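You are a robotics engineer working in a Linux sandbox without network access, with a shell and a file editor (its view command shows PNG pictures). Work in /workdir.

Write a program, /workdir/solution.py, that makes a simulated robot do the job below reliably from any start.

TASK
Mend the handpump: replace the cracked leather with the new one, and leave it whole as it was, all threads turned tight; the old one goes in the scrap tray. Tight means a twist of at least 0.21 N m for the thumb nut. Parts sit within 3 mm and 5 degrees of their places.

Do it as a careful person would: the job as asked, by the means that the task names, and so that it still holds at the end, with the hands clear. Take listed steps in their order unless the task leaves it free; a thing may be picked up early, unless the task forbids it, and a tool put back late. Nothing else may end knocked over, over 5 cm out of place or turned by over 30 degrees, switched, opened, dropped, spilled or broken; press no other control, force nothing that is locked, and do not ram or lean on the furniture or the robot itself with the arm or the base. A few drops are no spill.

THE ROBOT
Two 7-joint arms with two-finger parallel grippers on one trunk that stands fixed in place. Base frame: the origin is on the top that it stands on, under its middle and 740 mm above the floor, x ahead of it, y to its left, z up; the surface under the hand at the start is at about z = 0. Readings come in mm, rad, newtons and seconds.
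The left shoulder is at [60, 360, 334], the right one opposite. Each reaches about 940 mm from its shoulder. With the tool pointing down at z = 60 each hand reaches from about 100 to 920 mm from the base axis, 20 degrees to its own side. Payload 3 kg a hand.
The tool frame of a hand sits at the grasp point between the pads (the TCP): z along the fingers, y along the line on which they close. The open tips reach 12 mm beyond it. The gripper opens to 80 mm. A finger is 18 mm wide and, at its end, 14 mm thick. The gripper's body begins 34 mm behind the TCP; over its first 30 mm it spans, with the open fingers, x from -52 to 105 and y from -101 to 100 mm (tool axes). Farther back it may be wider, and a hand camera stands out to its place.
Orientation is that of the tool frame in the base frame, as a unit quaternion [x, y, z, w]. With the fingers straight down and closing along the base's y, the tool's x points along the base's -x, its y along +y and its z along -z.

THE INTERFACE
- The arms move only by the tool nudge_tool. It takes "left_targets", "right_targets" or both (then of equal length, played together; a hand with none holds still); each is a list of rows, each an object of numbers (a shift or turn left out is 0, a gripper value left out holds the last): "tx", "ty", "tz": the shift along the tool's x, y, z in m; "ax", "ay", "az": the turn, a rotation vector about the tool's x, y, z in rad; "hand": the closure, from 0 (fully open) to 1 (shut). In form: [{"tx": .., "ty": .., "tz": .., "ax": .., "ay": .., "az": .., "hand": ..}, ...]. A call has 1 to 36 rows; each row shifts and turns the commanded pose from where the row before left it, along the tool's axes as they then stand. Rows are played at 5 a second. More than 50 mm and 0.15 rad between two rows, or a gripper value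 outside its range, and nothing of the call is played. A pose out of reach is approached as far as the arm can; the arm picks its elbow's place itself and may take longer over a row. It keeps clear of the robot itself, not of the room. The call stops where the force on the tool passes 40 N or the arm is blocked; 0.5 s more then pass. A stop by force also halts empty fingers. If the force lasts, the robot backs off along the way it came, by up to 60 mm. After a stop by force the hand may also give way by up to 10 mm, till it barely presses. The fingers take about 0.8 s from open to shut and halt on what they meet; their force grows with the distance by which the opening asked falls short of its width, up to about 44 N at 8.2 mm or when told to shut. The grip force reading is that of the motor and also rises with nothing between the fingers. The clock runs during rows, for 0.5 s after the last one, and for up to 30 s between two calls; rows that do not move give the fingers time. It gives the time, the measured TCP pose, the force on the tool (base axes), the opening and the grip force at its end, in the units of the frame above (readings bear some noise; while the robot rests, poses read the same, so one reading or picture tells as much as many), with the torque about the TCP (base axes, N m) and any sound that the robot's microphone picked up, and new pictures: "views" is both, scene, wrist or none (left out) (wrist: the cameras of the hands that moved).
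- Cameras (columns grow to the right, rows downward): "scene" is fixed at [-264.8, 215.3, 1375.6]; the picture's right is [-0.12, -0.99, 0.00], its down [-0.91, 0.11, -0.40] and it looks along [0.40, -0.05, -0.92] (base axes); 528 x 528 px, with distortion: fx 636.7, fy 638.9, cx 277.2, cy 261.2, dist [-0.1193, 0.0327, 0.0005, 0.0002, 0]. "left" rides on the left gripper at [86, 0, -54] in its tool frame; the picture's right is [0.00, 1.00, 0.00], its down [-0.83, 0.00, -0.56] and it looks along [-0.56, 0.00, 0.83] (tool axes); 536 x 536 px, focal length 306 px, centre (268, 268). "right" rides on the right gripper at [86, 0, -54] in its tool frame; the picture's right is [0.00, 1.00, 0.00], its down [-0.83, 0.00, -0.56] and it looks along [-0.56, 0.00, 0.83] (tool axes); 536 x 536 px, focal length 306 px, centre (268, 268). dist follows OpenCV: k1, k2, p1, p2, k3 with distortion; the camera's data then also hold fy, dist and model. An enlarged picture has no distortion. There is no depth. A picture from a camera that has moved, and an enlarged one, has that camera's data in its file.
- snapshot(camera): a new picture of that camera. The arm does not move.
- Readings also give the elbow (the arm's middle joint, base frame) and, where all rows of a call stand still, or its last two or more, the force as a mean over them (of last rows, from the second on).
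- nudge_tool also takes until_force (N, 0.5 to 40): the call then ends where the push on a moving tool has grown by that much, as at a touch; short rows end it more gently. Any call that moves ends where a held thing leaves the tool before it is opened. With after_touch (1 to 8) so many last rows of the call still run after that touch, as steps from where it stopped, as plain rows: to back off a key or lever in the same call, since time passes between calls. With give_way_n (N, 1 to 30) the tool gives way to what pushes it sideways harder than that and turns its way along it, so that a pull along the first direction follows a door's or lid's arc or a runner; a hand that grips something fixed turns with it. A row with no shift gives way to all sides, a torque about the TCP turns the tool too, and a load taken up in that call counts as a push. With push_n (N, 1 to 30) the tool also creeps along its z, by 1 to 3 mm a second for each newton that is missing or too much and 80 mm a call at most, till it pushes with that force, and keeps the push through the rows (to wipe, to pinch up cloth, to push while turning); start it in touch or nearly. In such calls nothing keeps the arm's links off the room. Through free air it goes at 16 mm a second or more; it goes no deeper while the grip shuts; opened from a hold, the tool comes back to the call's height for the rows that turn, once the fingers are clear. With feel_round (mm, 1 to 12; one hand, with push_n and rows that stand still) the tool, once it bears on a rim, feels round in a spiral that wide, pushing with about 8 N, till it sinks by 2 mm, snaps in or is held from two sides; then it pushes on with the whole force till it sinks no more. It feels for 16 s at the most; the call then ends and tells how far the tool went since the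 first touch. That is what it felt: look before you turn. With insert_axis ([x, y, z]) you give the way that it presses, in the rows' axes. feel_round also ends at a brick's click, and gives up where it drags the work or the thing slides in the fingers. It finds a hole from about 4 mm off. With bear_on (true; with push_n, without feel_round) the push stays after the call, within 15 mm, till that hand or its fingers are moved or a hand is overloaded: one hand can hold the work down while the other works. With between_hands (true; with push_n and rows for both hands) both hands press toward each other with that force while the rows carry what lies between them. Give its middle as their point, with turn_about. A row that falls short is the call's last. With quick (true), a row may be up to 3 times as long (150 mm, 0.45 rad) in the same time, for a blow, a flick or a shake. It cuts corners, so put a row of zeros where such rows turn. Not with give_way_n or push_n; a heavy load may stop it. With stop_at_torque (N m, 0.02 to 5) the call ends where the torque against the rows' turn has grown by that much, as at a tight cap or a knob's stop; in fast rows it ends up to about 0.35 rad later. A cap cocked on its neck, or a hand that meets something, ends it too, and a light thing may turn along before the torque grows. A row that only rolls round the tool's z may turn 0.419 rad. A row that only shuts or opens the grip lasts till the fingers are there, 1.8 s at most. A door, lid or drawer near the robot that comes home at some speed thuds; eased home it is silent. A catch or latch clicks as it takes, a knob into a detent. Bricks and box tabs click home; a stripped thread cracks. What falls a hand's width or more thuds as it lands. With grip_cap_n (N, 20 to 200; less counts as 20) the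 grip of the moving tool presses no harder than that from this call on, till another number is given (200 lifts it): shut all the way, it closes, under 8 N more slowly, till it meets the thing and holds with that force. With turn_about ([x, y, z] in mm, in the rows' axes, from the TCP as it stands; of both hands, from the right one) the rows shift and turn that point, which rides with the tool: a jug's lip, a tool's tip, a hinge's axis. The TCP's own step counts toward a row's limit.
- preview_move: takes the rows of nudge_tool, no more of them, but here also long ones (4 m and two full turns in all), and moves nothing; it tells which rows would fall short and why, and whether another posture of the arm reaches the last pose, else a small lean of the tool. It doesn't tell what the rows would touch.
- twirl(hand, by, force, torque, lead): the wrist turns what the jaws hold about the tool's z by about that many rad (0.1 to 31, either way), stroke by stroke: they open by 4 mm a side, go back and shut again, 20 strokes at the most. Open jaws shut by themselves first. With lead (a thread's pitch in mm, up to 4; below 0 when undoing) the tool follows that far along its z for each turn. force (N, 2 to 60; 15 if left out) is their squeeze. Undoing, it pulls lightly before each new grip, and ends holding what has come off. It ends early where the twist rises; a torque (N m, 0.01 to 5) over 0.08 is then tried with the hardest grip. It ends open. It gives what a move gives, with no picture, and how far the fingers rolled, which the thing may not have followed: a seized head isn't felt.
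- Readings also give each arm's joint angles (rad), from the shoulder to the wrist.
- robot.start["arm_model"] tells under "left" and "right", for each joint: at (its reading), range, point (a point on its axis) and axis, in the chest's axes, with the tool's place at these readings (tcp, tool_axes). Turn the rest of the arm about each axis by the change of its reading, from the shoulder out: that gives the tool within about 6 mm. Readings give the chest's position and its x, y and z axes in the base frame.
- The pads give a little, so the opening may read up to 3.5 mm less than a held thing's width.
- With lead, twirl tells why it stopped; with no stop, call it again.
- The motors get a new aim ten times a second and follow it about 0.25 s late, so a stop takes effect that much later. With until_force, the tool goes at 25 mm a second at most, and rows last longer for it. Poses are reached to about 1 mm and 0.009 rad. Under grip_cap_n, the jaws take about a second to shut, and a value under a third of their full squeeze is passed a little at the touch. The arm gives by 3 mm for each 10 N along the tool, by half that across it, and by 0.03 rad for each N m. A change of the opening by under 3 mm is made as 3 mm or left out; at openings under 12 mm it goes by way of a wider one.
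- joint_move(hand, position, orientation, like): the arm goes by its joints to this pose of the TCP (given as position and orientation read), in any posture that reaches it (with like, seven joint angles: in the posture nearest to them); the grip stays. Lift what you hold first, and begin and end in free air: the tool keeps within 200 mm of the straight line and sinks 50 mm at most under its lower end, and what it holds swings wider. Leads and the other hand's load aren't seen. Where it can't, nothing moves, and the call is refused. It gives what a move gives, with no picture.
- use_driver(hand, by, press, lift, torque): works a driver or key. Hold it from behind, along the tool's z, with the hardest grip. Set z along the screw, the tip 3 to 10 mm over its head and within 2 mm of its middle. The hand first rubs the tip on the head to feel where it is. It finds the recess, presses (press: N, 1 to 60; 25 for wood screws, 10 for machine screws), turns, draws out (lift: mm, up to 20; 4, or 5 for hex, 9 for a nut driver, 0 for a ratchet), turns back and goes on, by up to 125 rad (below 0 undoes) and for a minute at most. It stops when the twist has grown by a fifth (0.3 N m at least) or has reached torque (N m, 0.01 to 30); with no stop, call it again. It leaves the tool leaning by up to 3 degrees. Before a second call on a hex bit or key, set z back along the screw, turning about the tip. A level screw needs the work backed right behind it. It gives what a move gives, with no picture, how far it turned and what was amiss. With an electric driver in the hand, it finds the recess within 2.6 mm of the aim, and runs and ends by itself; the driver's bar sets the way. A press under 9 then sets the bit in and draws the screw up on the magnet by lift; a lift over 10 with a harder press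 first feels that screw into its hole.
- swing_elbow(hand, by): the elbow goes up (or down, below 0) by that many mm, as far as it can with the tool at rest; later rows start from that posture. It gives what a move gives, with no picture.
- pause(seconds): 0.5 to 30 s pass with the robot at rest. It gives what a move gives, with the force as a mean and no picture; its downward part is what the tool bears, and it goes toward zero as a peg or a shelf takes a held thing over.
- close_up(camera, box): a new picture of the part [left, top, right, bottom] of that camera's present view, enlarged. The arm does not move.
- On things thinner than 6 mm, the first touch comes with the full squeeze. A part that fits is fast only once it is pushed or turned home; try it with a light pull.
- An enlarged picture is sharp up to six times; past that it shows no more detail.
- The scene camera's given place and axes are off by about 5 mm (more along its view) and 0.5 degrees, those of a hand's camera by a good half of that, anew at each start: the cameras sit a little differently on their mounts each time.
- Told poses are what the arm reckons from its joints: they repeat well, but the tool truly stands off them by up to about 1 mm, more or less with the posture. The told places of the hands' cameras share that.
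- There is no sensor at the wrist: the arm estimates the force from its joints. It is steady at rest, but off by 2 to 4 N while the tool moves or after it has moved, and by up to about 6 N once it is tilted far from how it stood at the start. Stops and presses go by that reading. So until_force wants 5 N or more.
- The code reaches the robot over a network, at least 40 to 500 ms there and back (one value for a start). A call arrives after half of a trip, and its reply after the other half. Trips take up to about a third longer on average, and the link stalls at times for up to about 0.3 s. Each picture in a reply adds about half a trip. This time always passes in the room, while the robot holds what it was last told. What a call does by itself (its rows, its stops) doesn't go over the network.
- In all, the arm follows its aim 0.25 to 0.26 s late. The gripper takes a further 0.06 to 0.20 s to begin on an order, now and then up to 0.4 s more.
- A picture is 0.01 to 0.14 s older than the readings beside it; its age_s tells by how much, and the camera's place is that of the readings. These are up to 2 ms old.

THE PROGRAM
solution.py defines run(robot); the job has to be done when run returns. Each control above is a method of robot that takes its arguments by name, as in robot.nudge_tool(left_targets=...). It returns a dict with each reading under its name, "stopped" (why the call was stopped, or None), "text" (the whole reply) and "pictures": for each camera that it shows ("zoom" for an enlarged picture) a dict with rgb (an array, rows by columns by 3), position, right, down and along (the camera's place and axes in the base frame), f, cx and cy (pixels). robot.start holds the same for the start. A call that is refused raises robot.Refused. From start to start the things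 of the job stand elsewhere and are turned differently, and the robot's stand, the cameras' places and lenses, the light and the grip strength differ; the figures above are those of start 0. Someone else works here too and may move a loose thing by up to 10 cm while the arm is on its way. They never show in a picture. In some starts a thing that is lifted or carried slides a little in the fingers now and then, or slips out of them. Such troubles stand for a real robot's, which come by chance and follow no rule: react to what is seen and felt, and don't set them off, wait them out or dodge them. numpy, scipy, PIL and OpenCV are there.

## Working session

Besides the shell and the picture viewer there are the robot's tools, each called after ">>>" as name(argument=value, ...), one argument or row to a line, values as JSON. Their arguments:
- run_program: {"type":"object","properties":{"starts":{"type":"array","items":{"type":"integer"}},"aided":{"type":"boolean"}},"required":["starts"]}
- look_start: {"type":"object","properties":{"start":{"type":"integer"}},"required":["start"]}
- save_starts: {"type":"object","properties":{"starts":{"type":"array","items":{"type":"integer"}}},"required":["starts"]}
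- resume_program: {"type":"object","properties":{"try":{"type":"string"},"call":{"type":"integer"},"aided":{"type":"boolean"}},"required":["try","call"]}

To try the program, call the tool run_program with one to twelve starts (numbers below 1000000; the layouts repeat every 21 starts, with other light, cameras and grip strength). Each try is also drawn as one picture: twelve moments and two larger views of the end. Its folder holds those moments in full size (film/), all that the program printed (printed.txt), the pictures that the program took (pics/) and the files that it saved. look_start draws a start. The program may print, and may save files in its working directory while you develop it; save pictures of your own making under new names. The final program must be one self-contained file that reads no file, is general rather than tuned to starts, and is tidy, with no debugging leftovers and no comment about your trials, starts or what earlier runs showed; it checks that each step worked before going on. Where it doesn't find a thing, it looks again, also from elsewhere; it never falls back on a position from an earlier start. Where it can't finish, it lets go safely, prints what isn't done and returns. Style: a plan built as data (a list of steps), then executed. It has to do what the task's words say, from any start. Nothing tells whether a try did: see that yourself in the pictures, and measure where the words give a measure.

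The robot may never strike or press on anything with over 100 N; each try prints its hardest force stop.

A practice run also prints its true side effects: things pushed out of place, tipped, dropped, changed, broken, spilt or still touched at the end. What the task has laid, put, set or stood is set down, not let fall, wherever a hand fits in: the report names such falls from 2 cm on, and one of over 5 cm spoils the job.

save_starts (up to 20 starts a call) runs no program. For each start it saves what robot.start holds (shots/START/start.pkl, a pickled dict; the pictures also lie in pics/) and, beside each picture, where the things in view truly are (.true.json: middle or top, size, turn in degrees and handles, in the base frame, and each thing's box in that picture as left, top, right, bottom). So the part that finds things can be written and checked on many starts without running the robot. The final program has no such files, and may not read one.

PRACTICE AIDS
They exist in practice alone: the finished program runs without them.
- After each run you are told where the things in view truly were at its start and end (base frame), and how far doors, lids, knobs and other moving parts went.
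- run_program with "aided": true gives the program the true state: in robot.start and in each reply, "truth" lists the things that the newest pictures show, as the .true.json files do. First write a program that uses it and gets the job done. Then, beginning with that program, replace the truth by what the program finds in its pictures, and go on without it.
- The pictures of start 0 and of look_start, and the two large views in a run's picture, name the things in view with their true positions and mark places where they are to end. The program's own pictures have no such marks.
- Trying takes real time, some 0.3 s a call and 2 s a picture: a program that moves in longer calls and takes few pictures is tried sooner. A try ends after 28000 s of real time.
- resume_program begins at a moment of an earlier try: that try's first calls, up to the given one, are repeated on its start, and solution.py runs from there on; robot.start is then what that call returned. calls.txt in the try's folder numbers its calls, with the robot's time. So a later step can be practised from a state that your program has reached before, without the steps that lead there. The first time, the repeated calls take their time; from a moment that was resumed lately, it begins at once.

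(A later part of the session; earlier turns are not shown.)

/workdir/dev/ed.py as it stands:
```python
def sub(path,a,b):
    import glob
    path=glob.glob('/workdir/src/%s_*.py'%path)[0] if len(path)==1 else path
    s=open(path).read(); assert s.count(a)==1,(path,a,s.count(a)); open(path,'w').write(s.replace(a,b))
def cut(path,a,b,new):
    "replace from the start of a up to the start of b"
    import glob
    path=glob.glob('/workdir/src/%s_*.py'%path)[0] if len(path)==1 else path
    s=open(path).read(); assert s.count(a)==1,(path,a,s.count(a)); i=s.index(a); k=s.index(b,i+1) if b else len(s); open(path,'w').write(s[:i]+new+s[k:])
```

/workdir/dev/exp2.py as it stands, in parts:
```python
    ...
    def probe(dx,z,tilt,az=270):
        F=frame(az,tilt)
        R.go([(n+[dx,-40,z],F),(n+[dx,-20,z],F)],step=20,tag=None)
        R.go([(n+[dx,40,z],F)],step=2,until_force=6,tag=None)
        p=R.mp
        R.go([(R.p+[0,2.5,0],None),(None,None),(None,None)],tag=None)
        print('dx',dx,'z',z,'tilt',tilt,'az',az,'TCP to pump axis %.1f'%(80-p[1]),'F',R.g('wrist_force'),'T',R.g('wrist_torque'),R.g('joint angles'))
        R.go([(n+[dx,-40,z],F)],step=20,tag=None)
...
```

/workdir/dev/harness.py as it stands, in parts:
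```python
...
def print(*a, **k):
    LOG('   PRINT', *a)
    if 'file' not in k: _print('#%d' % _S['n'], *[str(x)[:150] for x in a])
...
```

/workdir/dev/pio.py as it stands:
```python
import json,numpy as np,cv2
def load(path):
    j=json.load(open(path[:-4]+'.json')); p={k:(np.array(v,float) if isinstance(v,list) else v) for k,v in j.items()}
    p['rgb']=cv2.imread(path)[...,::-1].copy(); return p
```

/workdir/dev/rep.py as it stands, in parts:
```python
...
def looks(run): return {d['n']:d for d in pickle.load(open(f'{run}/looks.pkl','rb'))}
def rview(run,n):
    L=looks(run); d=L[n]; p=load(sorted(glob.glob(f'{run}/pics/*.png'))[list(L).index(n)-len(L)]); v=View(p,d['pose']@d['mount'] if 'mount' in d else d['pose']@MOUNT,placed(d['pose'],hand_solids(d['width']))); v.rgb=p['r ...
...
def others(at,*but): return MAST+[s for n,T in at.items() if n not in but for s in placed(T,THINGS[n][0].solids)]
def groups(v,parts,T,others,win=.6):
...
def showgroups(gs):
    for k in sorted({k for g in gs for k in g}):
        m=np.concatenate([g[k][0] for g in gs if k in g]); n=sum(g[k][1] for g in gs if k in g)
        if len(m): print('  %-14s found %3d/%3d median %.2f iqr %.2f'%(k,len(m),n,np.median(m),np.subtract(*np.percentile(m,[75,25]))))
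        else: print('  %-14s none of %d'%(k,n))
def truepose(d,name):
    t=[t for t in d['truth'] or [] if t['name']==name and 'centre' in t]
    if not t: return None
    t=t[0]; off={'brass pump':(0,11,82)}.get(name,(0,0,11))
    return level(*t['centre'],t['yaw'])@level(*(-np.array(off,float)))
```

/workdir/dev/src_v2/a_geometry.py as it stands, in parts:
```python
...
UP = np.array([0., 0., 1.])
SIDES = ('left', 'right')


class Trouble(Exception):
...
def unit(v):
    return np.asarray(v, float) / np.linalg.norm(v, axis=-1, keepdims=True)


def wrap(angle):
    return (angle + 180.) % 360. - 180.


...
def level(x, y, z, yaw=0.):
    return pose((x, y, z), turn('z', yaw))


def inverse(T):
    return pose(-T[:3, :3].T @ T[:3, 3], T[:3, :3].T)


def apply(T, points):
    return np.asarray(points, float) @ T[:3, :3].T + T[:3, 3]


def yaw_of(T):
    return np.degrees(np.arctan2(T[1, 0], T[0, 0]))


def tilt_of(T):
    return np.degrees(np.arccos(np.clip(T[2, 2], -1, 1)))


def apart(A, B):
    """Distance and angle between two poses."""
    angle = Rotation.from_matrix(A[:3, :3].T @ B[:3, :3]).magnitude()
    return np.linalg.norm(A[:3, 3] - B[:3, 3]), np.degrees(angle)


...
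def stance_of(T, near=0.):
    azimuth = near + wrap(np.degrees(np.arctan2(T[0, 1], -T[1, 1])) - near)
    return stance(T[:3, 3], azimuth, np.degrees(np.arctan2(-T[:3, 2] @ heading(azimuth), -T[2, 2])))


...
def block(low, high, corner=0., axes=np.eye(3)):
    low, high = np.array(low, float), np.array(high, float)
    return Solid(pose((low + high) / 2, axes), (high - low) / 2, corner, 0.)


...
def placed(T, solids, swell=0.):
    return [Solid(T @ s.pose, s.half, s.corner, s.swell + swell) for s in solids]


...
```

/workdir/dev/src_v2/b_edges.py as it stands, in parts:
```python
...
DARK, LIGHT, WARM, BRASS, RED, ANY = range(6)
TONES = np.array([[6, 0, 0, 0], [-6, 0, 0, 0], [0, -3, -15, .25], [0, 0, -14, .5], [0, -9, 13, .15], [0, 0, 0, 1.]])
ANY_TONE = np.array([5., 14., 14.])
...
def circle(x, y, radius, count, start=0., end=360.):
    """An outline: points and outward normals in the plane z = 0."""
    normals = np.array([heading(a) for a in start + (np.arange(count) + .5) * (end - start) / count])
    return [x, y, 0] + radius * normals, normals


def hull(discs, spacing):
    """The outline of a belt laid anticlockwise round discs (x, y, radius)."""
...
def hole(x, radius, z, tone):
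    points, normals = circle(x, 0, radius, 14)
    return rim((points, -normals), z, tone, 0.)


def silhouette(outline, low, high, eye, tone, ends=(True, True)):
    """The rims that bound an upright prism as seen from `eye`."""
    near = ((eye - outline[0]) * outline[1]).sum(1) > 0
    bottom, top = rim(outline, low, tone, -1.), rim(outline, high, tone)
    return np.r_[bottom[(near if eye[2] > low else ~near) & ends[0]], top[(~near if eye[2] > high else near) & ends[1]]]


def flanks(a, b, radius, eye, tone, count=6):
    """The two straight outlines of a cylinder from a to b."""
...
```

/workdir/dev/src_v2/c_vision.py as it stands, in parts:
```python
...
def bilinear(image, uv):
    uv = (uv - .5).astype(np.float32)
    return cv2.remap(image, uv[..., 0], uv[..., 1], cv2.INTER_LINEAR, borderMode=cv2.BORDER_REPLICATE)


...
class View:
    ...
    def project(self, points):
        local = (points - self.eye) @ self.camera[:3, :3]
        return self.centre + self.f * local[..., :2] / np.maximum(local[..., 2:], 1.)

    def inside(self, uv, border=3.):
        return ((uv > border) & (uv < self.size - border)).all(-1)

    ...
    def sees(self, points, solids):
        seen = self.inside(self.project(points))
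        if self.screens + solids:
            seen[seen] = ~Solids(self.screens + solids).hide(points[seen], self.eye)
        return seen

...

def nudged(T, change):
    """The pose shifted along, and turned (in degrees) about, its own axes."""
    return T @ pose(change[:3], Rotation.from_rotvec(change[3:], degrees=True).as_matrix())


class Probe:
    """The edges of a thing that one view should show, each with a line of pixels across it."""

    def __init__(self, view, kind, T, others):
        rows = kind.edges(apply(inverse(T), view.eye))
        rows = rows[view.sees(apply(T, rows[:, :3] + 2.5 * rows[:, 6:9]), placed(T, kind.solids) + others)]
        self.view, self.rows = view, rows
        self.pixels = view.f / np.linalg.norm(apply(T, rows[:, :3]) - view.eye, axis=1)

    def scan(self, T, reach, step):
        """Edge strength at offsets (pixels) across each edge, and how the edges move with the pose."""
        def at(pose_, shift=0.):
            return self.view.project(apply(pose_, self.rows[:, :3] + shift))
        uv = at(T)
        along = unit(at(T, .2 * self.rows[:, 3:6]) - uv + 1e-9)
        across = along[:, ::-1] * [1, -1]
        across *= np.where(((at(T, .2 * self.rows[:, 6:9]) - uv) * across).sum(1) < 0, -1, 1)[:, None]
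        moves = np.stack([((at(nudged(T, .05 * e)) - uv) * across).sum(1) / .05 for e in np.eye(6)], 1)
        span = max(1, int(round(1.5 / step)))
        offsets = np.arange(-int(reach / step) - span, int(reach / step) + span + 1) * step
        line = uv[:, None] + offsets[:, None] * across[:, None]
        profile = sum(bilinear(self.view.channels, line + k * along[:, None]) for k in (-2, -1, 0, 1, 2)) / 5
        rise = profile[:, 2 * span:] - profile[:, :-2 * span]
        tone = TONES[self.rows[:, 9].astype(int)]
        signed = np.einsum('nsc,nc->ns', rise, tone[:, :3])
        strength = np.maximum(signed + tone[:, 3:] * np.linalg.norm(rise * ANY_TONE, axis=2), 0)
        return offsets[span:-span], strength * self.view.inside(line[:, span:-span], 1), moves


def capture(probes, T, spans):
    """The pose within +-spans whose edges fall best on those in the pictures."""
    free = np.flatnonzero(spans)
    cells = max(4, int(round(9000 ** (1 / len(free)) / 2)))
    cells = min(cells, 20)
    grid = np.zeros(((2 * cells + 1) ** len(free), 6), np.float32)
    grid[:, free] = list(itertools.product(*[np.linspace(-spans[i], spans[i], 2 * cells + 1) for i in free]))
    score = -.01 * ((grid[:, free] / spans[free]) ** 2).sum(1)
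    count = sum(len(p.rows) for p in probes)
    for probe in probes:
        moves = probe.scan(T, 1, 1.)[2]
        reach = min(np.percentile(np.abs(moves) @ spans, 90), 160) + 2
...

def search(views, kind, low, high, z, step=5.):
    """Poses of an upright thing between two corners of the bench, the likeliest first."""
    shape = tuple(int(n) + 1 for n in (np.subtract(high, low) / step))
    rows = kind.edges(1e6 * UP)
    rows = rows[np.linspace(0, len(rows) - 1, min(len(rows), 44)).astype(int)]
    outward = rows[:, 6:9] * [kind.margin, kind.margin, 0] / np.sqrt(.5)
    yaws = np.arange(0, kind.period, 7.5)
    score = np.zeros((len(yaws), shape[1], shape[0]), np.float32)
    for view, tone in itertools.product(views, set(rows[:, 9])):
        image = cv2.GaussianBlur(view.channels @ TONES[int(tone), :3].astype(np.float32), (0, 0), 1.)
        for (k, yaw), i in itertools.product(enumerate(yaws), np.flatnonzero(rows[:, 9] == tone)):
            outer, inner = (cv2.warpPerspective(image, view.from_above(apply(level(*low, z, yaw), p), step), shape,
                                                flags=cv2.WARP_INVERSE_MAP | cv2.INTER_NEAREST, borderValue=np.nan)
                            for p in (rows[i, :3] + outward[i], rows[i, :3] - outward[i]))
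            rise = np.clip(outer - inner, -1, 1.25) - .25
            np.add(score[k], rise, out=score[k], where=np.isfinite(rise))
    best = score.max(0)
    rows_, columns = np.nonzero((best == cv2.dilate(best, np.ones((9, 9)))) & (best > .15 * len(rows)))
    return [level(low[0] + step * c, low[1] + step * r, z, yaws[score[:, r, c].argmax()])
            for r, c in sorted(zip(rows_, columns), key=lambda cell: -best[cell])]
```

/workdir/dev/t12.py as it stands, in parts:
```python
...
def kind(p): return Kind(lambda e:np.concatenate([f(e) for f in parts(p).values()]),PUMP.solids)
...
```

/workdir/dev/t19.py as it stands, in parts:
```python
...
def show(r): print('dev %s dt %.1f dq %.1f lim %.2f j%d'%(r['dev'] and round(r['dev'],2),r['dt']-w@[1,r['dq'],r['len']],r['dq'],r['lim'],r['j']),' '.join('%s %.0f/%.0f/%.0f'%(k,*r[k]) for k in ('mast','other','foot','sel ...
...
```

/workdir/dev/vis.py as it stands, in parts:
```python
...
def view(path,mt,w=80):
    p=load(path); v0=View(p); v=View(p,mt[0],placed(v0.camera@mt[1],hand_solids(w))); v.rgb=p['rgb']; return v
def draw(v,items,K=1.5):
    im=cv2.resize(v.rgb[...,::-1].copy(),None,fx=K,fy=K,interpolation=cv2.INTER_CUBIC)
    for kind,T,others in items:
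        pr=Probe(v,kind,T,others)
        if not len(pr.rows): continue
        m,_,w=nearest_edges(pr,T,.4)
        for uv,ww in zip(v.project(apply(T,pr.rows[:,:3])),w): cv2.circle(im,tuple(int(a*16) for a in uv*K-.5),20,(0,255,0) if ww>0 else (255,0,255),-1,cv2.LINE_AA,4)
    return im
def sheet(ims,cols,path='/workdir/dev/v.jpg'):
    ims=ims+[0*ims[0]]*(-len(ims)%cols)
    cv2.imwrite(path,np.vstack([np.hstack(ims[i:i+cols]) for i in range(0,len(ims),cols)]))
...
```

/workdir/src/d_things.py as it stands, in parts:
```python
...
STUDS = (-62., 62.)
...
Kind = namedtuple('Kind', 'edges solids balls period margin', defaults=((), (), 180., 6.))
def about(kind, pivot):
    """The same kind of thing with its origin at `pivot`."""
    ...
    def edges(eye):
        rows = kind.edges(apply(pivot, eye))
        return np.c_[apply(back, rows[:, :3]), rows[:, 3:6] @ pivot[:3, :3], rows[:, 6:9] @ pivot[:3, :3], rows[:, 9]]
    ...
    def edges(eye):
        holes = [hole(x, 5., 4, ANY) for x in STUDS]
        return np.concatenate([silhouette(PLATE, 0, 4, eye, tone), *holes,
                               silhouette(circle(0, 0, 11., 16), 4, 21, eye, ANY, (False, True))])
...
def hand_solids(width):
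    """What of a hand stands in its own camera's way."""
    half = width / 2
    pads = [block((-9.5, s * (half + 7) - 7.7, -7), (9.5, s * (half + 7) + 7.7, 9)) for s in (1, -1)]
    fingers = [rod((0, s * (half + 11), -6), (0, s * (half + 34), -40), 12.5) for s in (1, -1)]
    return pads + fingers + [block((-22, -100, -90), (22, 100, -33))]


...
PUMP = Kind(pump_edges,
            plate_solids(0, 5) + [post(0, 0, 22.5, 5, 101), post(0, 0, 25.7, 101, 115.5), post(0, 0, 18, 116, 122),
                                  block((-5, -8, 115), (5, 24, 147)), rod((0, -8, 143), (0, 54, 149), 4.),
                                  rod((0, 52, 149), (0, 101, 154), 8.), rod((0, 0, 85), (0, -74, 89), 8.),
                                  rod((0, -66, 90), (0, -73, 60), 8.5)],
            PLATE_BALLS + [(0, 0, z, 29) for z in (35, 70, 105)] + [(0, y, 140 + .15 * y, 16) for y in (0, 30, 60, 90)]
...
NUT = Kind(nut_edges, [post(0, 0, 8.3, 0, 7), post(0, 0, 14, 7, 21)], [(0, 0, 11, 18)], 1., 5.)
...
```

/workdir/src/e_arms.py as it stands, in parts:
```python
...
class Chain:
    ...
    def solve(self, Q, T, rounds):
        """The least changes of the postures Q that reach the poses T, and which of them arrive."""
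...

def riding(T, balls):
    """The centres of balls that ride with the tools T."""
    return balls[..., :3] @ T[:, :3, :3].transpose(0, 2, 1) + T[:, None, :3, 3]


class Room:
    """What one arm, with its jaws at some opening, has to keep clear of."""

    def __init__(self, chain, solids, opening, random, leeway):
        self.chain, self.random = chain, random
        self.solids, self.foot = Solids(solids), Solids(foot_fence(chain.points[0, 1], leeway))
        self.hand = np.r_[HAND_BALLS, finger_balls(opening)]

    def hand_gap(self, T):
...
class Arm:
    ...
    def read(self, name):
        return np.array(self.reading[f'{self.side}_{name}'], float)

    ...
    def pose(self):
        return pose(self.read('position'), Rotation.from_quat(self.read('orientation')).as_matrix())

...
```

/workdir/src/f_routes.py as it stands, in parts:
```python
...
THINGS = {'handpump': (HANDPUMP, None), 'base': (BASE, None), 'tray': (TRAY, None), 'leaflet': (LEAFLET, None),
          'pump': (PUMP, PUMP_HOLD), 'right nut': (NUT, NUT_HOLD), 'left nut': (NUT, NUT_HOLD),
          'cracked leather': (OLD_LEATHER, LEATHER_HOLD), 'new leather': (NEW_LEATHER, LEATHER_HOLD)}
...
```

```bash
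cd /workdir && cp -r src dev/src_v3 && cat > dev/e1.py <<'E'
exec(open('/workdir/dev/ed.py').read())
sub('a',"SIDES = ('left', 'right')\n","SIDES = ('left', 'right')\nRANDOM = np.random.default_rng(0)\n")
sub('a','''def yaw_of(T):''','''def riding(poses, points):
    """Where points lie that ride with each of many poses."""
    return points[..., :3] @ poses[:, :3, :3].transpose(0, 2, 1) + poses[:, None, :3, 3]


def nudged(T, changes):
    """A pose shifted along, and turned about, its own axes; one pose for each row of changes."""
    steps = np.tile(np.eye(4), (len(changes), 1, 1))
    steps[:, :3, :3], steps[:, :3, 3] = Rotation.from_rotvec(changes[:, 3:], degrees=True).as_matrix(), changes[:, :3]
    return T @ steps


def yaw_of(T):''')
cut('e','def riding(T, balls):','class Room:','')
cut('c','def nudged(T, change):','def search(','''class Probe:
    """The edges of a thing near the pose T that one view should show."""

    def __init__(self, view, kind, T, others):
        rows = kind.edges(apply(inverse(T), view.eye))
        rows = rows[view.sees(apply(T, rows[:, :3] + 2.5 * rows[:, 6:9]), placed(T, kind.solids) + others)]
        self.view, self.rows, self.tones = view, rows, TONES[rows[:, 9].astype(int)]
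        self.pixels = view.f / np.linalg.norm(apply(T, rows[:, :3]) - view.eye, axis=1)

    def lines(self, poses):
        """For each pose: where the edges lie in the picture, and the directions along them and out of the thing."""
        uv, ahead, outside = (self.view.project(riding(poses, self.rows[:, :3] + .2 * shift))
                              for shift in (0., self.rows[:, 3:6], self.rows[:, 6:9]))
        along = unit(ahead - uv + 1e-9)
        across = along[..., ::-1] * [1, -1]
        return uv, along, across * np.sign(((outside - uv) * across).sum(-1, keepdims=True))

    def strength(self, rise):
        signed = (rise * self.tones[:, :3]).sum(-1)
        return np.maximum(signed + self.tones[:, 3] * np.linalg.norm(rise * ANY_TONE, axis=-1), 0)

    def contrast(self, poses, margin):
        """For each pose: how well the colours change across the edges, within a margin on either side."""
        reach = np.maximum(margin * self.pixels, 1.5)[:, None]
        image = cv2.blur(self.view.channels, (int(np.median(reach) / 2) * 2 + 1,) * 2)
        scores = []
        for batch in np.array_split(poses, 1 + len(poses) // 2000):
            uv, _, across = self.lines(batch)
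            rise = bilinear(image, uv + reach * across) - bilinear(image, uv - reach * across)
            scores.append((np.tanh(self.strength(rise) / 2) * self.view.inside(uv)).sum(1))
        return np.concatenate(scores)

    def misses(self, T, window):
        """Per edge point: how many pixels it lies off the nearest edge, how the pose moves it, and its weight."""
        tolerance = 1.2 + window * self.pixels
        (uv, *moved), (along, *_), (across, *_) = self.lines(nudged(T, .05 * np.eye(7, 6, -1)))
        offsets = .5 * np.arange(-int(2 * tolerance.max()) - 7, int(2 * tolerance.max()) + 8)
        line = uv + offsets[:, None, None] * across
        profile = sum(bilinear(self.view.channels, line + k * along) for k in (-2, -1, 0, 1, 2)) / 5
        strength = self.strength(profile[6:] - profile[:-6]) * self.view.inside(line[3:-3], 1)
        low, mid, high, offsets = strength[:-2], strength[1:-1], strength[2:], offsets[4:-4]
        nearness = np.maximum(1 - (offsets[:, None] / tolerance) ** 2, 0)
        merit = ((mid >= low) & (mid > high) & (mid > .35)) * mid * nearness
        pick = merit.argmax(0), np.arange(len(uv))
        bend = np.minimum(low[pick] - 2 * mid[pick] + high[pick], -1e-6)
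        miss = offsets[pick[0]] + .25 * np.clip((low[pick] - high[pick]) / bend, -1, 1)
        weight = (merit[pick] > 0) * np.tanh(mid[pick]) * (nearness[pick] / np.hypot(.6, .25 * self.pixels)) ** 2
        return miss, ((moved - uv) * across).sum(2).T / .05, weight


def capture(probes, T, spans):
    """The pose within +-spans whose edges fall best on those in the pictures, by ever finer sampling."""
    radius = np.linalg.norm(probes[0].rows[:, :3], axis=1).mean()
    per_mm = np.repeat([1., np.degrees(1 / radius)], 3)
    margin = np.clip((spans / per_mm).max() / 2.5, 1.5, 6.)
    count = np.clip(3 * np.prod(np.maximum(2 * spans / per_mm / margin, 1)), 400, 8000)
    changes = RANDOM.uniform(-spans, spans, (int(count), 6))
    while True:
        scores = sum(probe.contrast(nudged(T, changes), margin) for probe in probes)
        best = changes[np.argsort(-scores)[:20]]
        if margin < 1:
            return nudged(T, best)[0]
        changes = np.clip(np.repeat(best, 20, 0) + RANDOM.normal(0, margin / 2 * per_mm, (400, 6)), -spans, spans)
        margin *= .65


class Fit(namedtuple('Fit', 'pose found missed')):
    """A pose, with the numbers of edge points that the pictures bore out and did not."""

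    @property
    def share(self):
        return self.found / max(self.found + self.missed, 1)

    @property
    def evidence(self):
        return self.found - self.missed


def fit(views, kind, guess, spans, slack, others=()):
    """Refine a pose by the thing's edges.

    `spans` is how far to search and `slack` how far the pose may be expected to stray, both as
    three shifts and three turns in the thing's axes.
    """
    def probes_at(T):
        probes = [probe for probe in (Probe(view, kind, T, list(others)) for view in views) if len(probe.rows)]
        return probes if sum(len(probe.rows) for probe in probes) >= 12 else []
    T, probes, slack = guess, probes_at(guess), np.array(slack, float)
    if probes and any(spans):
        T = capture(probes, T, np.array(spans, float))
        probes = probes_at(T)
    if not probes:
        return Fit(guess, 0, 0)
    for window in (1.2, 1.2, .8, .6, .4, .4, .3, .3):
        miss, moves, weight = (np.concatenate(part) for part in zip(*(probe.misses(T, window) for probe in probes)))
        stray = inverse(guess) @ T
        stray = np.r_[stray[:3, 3], Rotation.from_matrix(stray[:3, :3]).as_rotvec(degrees=True)]
        normal = moves.T @ (moves * weight[:, None]) + np.diag(slack ** -2)
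        T = nudged(T, np.linalg.solve(normal, moves.T @ (weight * miss) - stray / slack ** 2)[None])[0]
    return Fit(T, int(np.sum(weight > 0)), int(np.sum(weight == 0)))


''')
sub('d','block((-22, -100, -90), (22, 100, -33))','block((-22, -100, -90), (20, 100, -36))')
E
python3 dev/e1.py && cat >> dev/vis.py <<'E'
def nearest_edges(pr,T,win): return pr.misses(T,win)
Fit.count=property(lambda f:f.found)
E
cat > dev/t26.py <<'E'
# level fits at the gate / zoom views: new capture, perturbed guesses
exec(open('/workdir/dev/rep.py').read())
import re
rng=np.random.default_rng(1); stats={}
for run in sorted(glob.glob('runs/023_start*'))[::2]:
    L=looks(run); lines=open(run+'/log.txt').read().split('\n'); n=0; nv=0
    for l in lines:
        m=re.match(r'#(\d+) (\w+)',l)
        if m: n=int(m[1]); nv=nv+1 if m[2]=='close' else 0
        m=re.match(r'\s+> examine \. ([a-z ]+) \(.*-> \((.*) y(.*) t.*share (.*) n (\d+)',l)
        if m and nv==1 and float(m[4])>.6 and n in L:
            name=m[1]; T=level(*map(float,m[2].split()),float(m[3])); v=rview(run,n); kind=THINGS[name][0]
            for it in range(3):
                sp=np.array([6,6,0,0,0,5.*(kind is not NUT)]); G=nudged(T,rng.uniform(-.9*sp,.9*sp)[None])[0]; t0=time.time()
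                f=fit([v],kind,G,sp,(5,5,.01,.01,.01,4 if kind is not NUT else .01),others(v.d['at'],name))
                d=apart(f.pose,T); stats.setdefault(name[-7:],[]).append((d[0]<1 and d[1]<1,time.time()-t0,f.share-float(m[4])))
                if d[0]>1 or d[1]>1: print(run[-7:],n,name,'%.1f %.1f'%d,'%.2f'%f.share,m[4])
for k,s in stats.items(): print(k,len(s),np.mean(s,0))
E
OMP_NUM_THREADS=1 python3 dev/t26.py
```

```text
ght nut 51 [ 1.    0.07 -0.  ]
eft nut 42 [1.   0.07 0.  ]
pump 18 [1.   0.11 0.  ]
leather 51 [1.   0.09 0.  ]
```

```bash
cd /workdir && cat > dev/t27.py <<'E'
exec(open('/workdir/dev/rep.py').read())
import re
rng=np.random.default_rng(1)
def flange_edges(eye):
    return np.concatenate([silhouette(hull([(62, 0, 15.5), (0, 0, 30), (-62, 0, 15.5), (0, 0, 30)], 3.5), 0, 5, eye, BRASS), *[hole(x, 5., 5, ANY) for x in STUDS]])
def cap_edges(eye): return np.r_[flange_edges(eye),silhouette(circle(0, 0, 25.7, 20), 101, 115.5, eye, BRASS)]
def lev_edges(eye): return np.r_[cap_edges(eye),flanks((0, 0, 143.7), (0, 48, 148.5), 3.8, eye, ANY)]
KS={'fl':Kind(flange_edges,PUMP.solids),'cap':Kind(cap_edges,PUMP.solids),'lev':Kind(lev_edges,PUMP.solids)}
for run in sorted(glob.glob('runs/023_start*')):
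  L=looks(run); cnt=0
  for n,d in L.items():
    T=truepose(d,'brass pump')
    if T is None or not 48<d['width']<55 or np.linalg.norm(d['pose'][:3,3]-apply(T,109*UP))>25: continue
    cnt+=1
    if cnt>4 and cnt%5: continue
    v=rview(run,n); s=stance_of(d['pose']); tl=[t['tilt'] for t in d['truth'] if t['name']=='brass pump'][0]
    pivot=level(0,0,109,s[3]-yaw_of(T)); out=''
    for k,K in KS.items():
        R=[]
        for it in range(4):
            G=nudged(T@pivot,rng.normal(0,1,(1,6))*[.5,.3,1,.5,1,1])[0]
            f=fit([v],about(K,pivot),G,(2,1,2,3,4,3),(1.5,.7,1.5,1.5,3,2),others(d['at'],'pump')); F=f.pose@inverse(pivot)
            R.append([*(F[:3,3]-T[:3,3]),wrap(yaw_of(F)-yaw_of(T)),tilt_of(F),f.share,f.found])
        R=np.array(R); out+=' | %s %s sd%.1f/%.1f'%(k,' '.join('%4.1f'%x for x in R.mean(0)[:5])+' %.2f %d'%tuple(R.mean(0)[5:]),R.std(0)[:2].max(),R.std(0)[3])
    print(run[-2:],n,'az%4d l%3d t%d'%(wrap(s[3]-yaw_of(T)),s[4],tl),out)
E
OMP_NUM_THREADS=1 python3 dev/t27.py
```

```text
t1 208 az  16 l-55 t0  | fl  1.5  0.1 -0.3  0.3  0.5 0.77 50 sd0.2/0.2 | cap  1.9  0.7  2.0  0.6  0.9 0.72 58 sd0.5/0.4 | lev  2.1  1.1  2.8  0.9  0.9 0.75 68 sd0.6/0.4
t1 502 az  15 l-54 t0  | fl -0.2  1.0 -1.7  0.4  0.8 0.81 51 sd0.1/0.0 | cap  1.0  2.0  1.1 -0.6  1.4 0.75 61 sd2.1/1.9 | lev -0.6  2.1  1.2  0.9  0.9 0.76 71 sd0.6/0.3
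t1 504 az  14 l-56 t1  | fl -0.2 -1.4 -2.4  0.5  0.4 0.83 53 sd0.4/0.2 | cap -0.6  0.6  1.8  0.9  0.4 0.80 61 sd0.5/0.1 | lev -0.7  0.8  2.4  1.0  0.3 0.83 74 sd0.0/0.0
15 214 az 165 l-55 t0  | fl -0.3 -0.5 -2.7 -0.1  0.2 0.76 47 sd0.1/0.0 | cap -1.2 -2.1  3.0 -1.0  1.4 0.74 55 sd0.1/0.0 | lev -0.9 -1.7  1.4 -0.7  1.1 0.74 63 sd0.4/0.2
15 316 az 165 l-54 t0  | fl  0.5 -0.8 -1.3  0.3  1.1 0.71 46 sd1.0/1.0 | cap -0.7 -2.5  2.8 -0.9  1.0 0.83 56 sd0.2/0.2 | lev -0.4 -2.4  2.3 -0.6  0.8 0.85 65 sd0.4/0.0
15 318 az 165 l-55 t1  | fl -0.4  0.2 -1.6  0.2  0.5 0.73 47 sd0.3/0.1 | cap -0.6 -1.2  1.8  0.1  0.4 0.82 57 sd0.6/0.6 | lev -0.8 -1.3  2.0 -0.1  0.4 0.86 66 sd0.3/0.0
15 358 az 165 l-48 t0  | fl -0.5 -0.1 -0.9  0.3  0.9 0.82 57 sd0.1/0.0 | cap -0.9 -1.4  2.7 -0.3  0.8 0.78 65 sd0.6/0.6 | lev -0.7 -1.1  1.6  0.0  0.7 0.78 75 sd0.6/0.2
15 360 az 165 l-48 t1  | fl  0.7 -0.3 -1.0  0.2  0.6 0.86 57 sd0.1/0.0 | cap  0.3 -1.2  1.6 -0.3  0.9 0.79 65 sd0.7/0.6 | lev  0.0 -1.7  3.6 -0.6  0.2 0.85 78 sd0.1/0.1
16 223 az 164 l-55 t0  | fl -0.2 -1.3 -2.6 -0.7  1.1 0.68 46 sd0.5/0.2 | cap  0.5 -3.6  3.1 -0.2  1.5 0.72 55 sd2.4/2.2 | lev -0.7 -3.4  2.2 -1.4  0.9 0.74 64 sd0.3/0.2
16 554 az 164 l-55 t0  | fl -0.6 -0.2 -0.7 -0.5  0.7 0.73 46 sd0.1/0.0 | cap -1.0 -1.4  2.4 -0.9  0.9 0.76 56 sd0.4/0.2 | lev -0.9 -1.0  1.3 -0.7  0.7 0.77 64 sd0.4/0.2
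16 556 az 164 l-55 t1  | fl -0.4  0.3 -0.6 -0.4  0.9 0.65 42 sd0.2/0.1 | cap -1.1 -1.6  3.0 -1.1  0.3 0.78 56 sd0.4/0.2 | lev -0.8 -1.6  2.9 -0.8  0.3 0.80 66 sd0.4/0.1
18 196 az-179 l-64 t0  | fl -0.4  0.2 -2.4  0.3  0.2 0.70 19 sd0.2/0.0 | cap  1.0 -1.3  3.0 -0.2  0.9 0.79 34 sd0.7/0.8 | lev  1.0 -0.9  2.4  0.1  0.6 0.77 41 sd0.7/0.5
19 206 az  29 l-54 t0  | fl -0.5  0.3 -4.3 -0.1  0.5 0.79 55 sd0.0/0.0 | cap -0.9  1.1 -1.8  0.2  0.9 0.68 56 sd0.9/0.4 | lev -1.3  2.0  0.9  0.7  1.0 0.70 65 sd0.5/0.2
19 381 az  15 l-55 t0  | fl -0.5  0.8 -1.9  0.0  0.6 0.78 46 sd0.5/0.1 | cap -1.2  2.3  2.7  0.7  1.1 0.80 57 sd0.0/0.0 | lev -1.0  2.2  2.0  0.6  1.0 0.77 66 sd0.3/0.2
19 383 az  15 l-55 t1  | fl -0.2 -0.5 -3.4  0.3  0.4 0.77 47 sd0.5/0.1 | cap -0.7  2.0  2.2  0.8  0.2 0.79 55 sd0.4/0.4 | lev -1.0  1.9  2.1  1.1  0.3 0.79 66 sd0.0/0.0
19 390 az  14 l-55 t0  | fl -1.0  0.7 -2.3 -0.3  0.9 0.77 43 sd0.1/0.1 | cap -1.8  2.2  2.4  0.4  1.2 0.83 56 sd0.0/0.0 | lev -1.8  2.2  2.3  0.5  1.2 0.85 67 sd0.0/0.0
t2 192 az  -1 l-55 t2  | fl -3.3 -0.3 -4.0 -0.1  1.7 0.72 45 sd0.1/0.0 | cap -5.2  0.2  3.1 -0.4  3.2 0.70 51 sd0.3/0.2 | lev -4.9 -0.2  1.9 -0.0  2.8 0.69 58 sd0.6/0.6
t2 278 az  45 l-55 t0  | fl -1.0 -0.2 -1.0  0.2  0.6 0.83 60 sd0.0/0.0 | cap -0.9 -0.1 -0.9  0.2  0.5 0.78 67 sd0.1/0.0 | lev -0.9  0.1 -0.9  0.2  0.8 0.77 75 sd0.0/0.0
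t2 280 az  45 l-54 t1  | fl -1.5  1.2 -0.5 -0.1  0.6 0.84 61 sd0.1/0.0 | cap -1.5  1.1 -0.5 -0.1  0.8 0.78 67 sd0.1/0.0 | lev -1.5  1.3 -0.4 -0.1  0.7 0.78 76 sd0.0/0.0
t6 219 az 135 l-48 t0  | fl -1.4  0.0 -0.5  0.1  1.3 0.87 56 sd0.1/0.1 | cap -1.8 -1.0  2.3 -0.6  0.8 0.83 66 sd0.2/0.2 | lev -1.6 -0.8  1.2 -0.3  0.7 0.83 76 sd0.2/0.2
t9 183 az-178 l-54 t2  | fl  1.6 -2.0 -3.0  0.2  1.4 0.83 55 sd0.1/0.0 | cap  1.5 -2.3 -2.3  0.2  2.0 0.73 60 sd0.2/0.0 | lev  0.5 -2.9  1.6 -0.3  2.1 0.77 72 sd0.8/0.5
t9 268 az-177 l-54 t3  | fl  6.1 -0.2 -1.9 -0.0  3.1 0.81 54 sd0.2/0.0 | cap  5.7 -0.9 -0.5 -0.3  3.0 0.73 61 sd0.9/0.4 | lev  5.8 -0.9 -0.3 -0.2  3.1 0.74 70 sd0.7/0.3
t9 270 az-177 l-55 t3  | fl  5.5  0.9 -1.9 -0.3  2.8 0.75 50 sd0.3/0.1 | cap  4.7 -1.0  2.0 -0.9  3.1 0.74 60 sd0.7/0.5 | lev  5.3 -0.5  0.6 -0.4  3.2 0.73 68 sd0.7/0.3
t9 277 az-177 l-55 t3  | fl  5.9 -2.3 -1.0  0.4  3.1 0.80 52 sd0.1/0.0 | cap  5.5 -2.7  1.0  0.3  3.0 0.70 56 sd0.6/0.5 | lev  5.2 -3.6  2.9 -0.2  3.3 0.71 64 sd0.5/0.5
t9 284 az-178 l-57 t3  | fl  5.4 -2.3 -1.3  0.2  2.8 0.74 44 sd0.1/0.1 | cap  4.8 -2.9  1.0 -0.2  3.0 0.70 50 sd0.7/0.4 | lev  4.5 -3.2  2.1 -0.4  3.0 0.70 58 sd0.5/0.3
t9 319 az-178 l-61 t2  | fl  4.2  0.0 -2.5  0.1  2.1 0.71 25 sd0.1/0.0 | cap  3.2 -2.4  3.5 -0.7  1.9 0.82 37 sd0.0/0.0 | lev  3.2 -2.4  3.4 -0.8  1.9 0.83 48 sd0.0/0.0
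t9 366 az-178 l-66 t1  | fl  2.6 -1.4 -0.7 -0.2  1.6 0.54 11 sd0.2/0.4 | cap  2.3 -2.8  3.0 -0.5  1.4 0.70 25 sd1.3/0.8 | lev  1.5 -2.6  2.9  0.3  1.0 0.75 36 sd0.2/0.2
t9 401 az-178 l-67 t0  | fl  1.1  1.0 -0.3  1.2  0.6 0.49 10 sd0.3/0.4 | cap  1.9 -0.7  3.5  1.7  0.4 0.69 25 sd0.5/0.8 | lev  1.6 -0.6  3.5  0.3  0.6 0.78 37 sd1.1/0.3
t9 448 az 179 l-56 t0  | fl  1.3  0.1 -2.4  0.2  1.2 0.74 40 sd0.2/0.1 | cap  1.5 -2.2  3.1  0.5  0.8 0.82 54 sd0.7/0.7 | lev  0.3 -2.2  2.9 -0.7  0.5 0.83 65 sd0.0/0.0
t9 483 az 178 l-60 t0  | fl  0.8 -0.7 -0.9 -0.7  0.9 0.76 26 sd0.6/0.5 | cap  1.4 -2.3  3.2 -0.2  1.0 0.75 42 sd1.0/0.9 | lev  0.4 -2.3  3.0 -1.1  0.6 0.76 50 sd0.0/0.0
t9 532 az 165 l-49 t1  | fl  1.3 -1.5 -1.8  0.3  1.7 0.74 49 sd0.1/0.1 | cap  0.6 -2.4  0.6 -0.6  1.4 0.71 55 sd0.7/0.8 | lev  1.1 -2.4  0.0 -0.1  1.2 0.71 65 sd0.6/0.2
```

```bash
cd /workdir && cat > dev/t28.py <<'E'
exec(open('/workdir/dev/rep.py').read())
import re
PL=hull([(62, 0, 15.5), (0, 0, 30), (-62, 0, 15.5), (0, 0, 30)], 3.)
def part(sel): 
    m=sel(PL[0]); return PL[0][m],PL[1][m]
parts={}
for nm,sel in (('end',lambda p:abs(p[:,0])>72),('shoulder',lambda p:(abs(p[:,0])>55)&(abs(p[:,0])<72)),('flank',lambda p:(abs(p[:,0])>15)&(abs(p[:,0])<55)),('mid',lambda p:abs(p[:,0])<15)):
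    parts[nm+' top']=lambda e,sel=sel:silhouette(part(sel),0,5,e,BRASS,(False,True))
    parts[nm+' bot']=lambda e,sel=sel:silhouette(part(sel),0,5,e,BRASS,(True,False))
parts['hole']=lambda e:np.concatenate([hole(x,5.,5,ANY) for x in STUDS])
parts['cap top']=lambda e:silhouette(circle(0,0,25.7,40),101,115.5,e,BRASS,(False,True))
parts['cap bot']=lambda e:silhouette(circle(0,0,25.7,40),101,115.5,e,BRASS,(True,False))
parts['barrel']=lambda e:flanks((0,0,15),(0,0,90),22.,e,BRASS,10)
parts['lever']=lambda e:flanks((0, 0, 143.7), (0, 48, 148.5), 3.8, e, ANY)
parts['spout']=lambda e:flanks((0, -30, 86), (0, -62, 88), 7.5, e, BRASS)
G={'gate':[],'held':[]}; ims=[]
FL=Kind(lambda e:np.concatenate([f(e) for k,f in parts.items() if k[:3] not in ('cap','bar','lev','spo')]),PUMP.solids)
for run in sorted(glob.glob('runs/023_start*')):
  L=looks(run)
  for n,d in L.items():
    T=truepose(d,'brass pump')
    if T is None: continue
    tl=[t['tilt'] for t in d['truth'] if t['name']=='brass pump'][0]; dist=np.linalg.norm(d['pose'][:3,3]-apply(T,109*UP))
    if tl or dist>90: continue
    v=rview(run,n)
    if dist<25: T[2,3]=d['pose'][2,3]-109
    f=fit([v],FL,T,(2,2,0,0,0,1),(2,2,.01,.01,.01,1),others(d['at'],'pump'))
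    G['held' if dist<25 else 'gate'].append(groups(v,parts,f.pose,placed(f.pose,PUMP.solids)+others(d['at'],'pump'),1.5))
    if run[-2:] in ('t1','15') and len(ims)<4: ims.append(draw(v,[(Kind(lambda e:np.concatenate([f(e) for f in parts.values()]),PUMP.solids),f.pose,[])],1.7))
for k in G: print(k,len(G[k])); showgroups(G[k])
sheet(ims,2)
E
OMP_NUM_THREADS=1 python3 dev/t28.py
```

```text
gate 50
  barrel         found 316/458 median 0.09 iqr 1.23
  cap bot        found 262/333 median -0.68 iqr 1.56
  cap top        found 472/529 median 0.58 iqr 0.99
  end bot        found 102/102 median 0.07 iqr 0.39
  end top        found 418/424 median -0.06 iqr 0.28
  flank bot      found 546/546 median 0.02 iqr 0.22
  flank top      found 868/900 median 0.17 iqr 0.47
  hole           found 178/200 median 0.89 iqr 1.17
  lever          found 292/297 median 0.02 iqr 0.77
  mid bot        found  95/ 95 median 0.01 iqr 0.34
  mid top        found 632/660 median 0.24 iqr 0.57
  shoulder bot   found 163/163 median -0.13 iqr 0.35
  shoulder top   found 345/356 median -0.27 iqr 0.28
  spout          found 286/319 median 0.12 iqr 0.83
held 30
  barrel         found  18/ 18 median 0.91 iqr 0.54
  cap bot        found   2/  4 median -0.66 iqr 0.74
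  cap top        found 620/933 median 1.00 iqr 1.18
  end top        found 437/481 median -0.02 iqr 0.29
  flank top      found 229/356 median -0.08 iqr 0.37
  hole           found 348/427 median 0.46 iqr 0.77
  lever          found 321/342 median -0.14 iqr 1.59
  mid bot        found   3/  3 median 0.12 iqr 0.32
  mid top        found  15/ 15 median 0.16 iqr 0.31
  shoulder top   found 315/367 median -0.32 iqr 0.27
  spout          found  58/ 66 median -0.24 iqr 1.19
```

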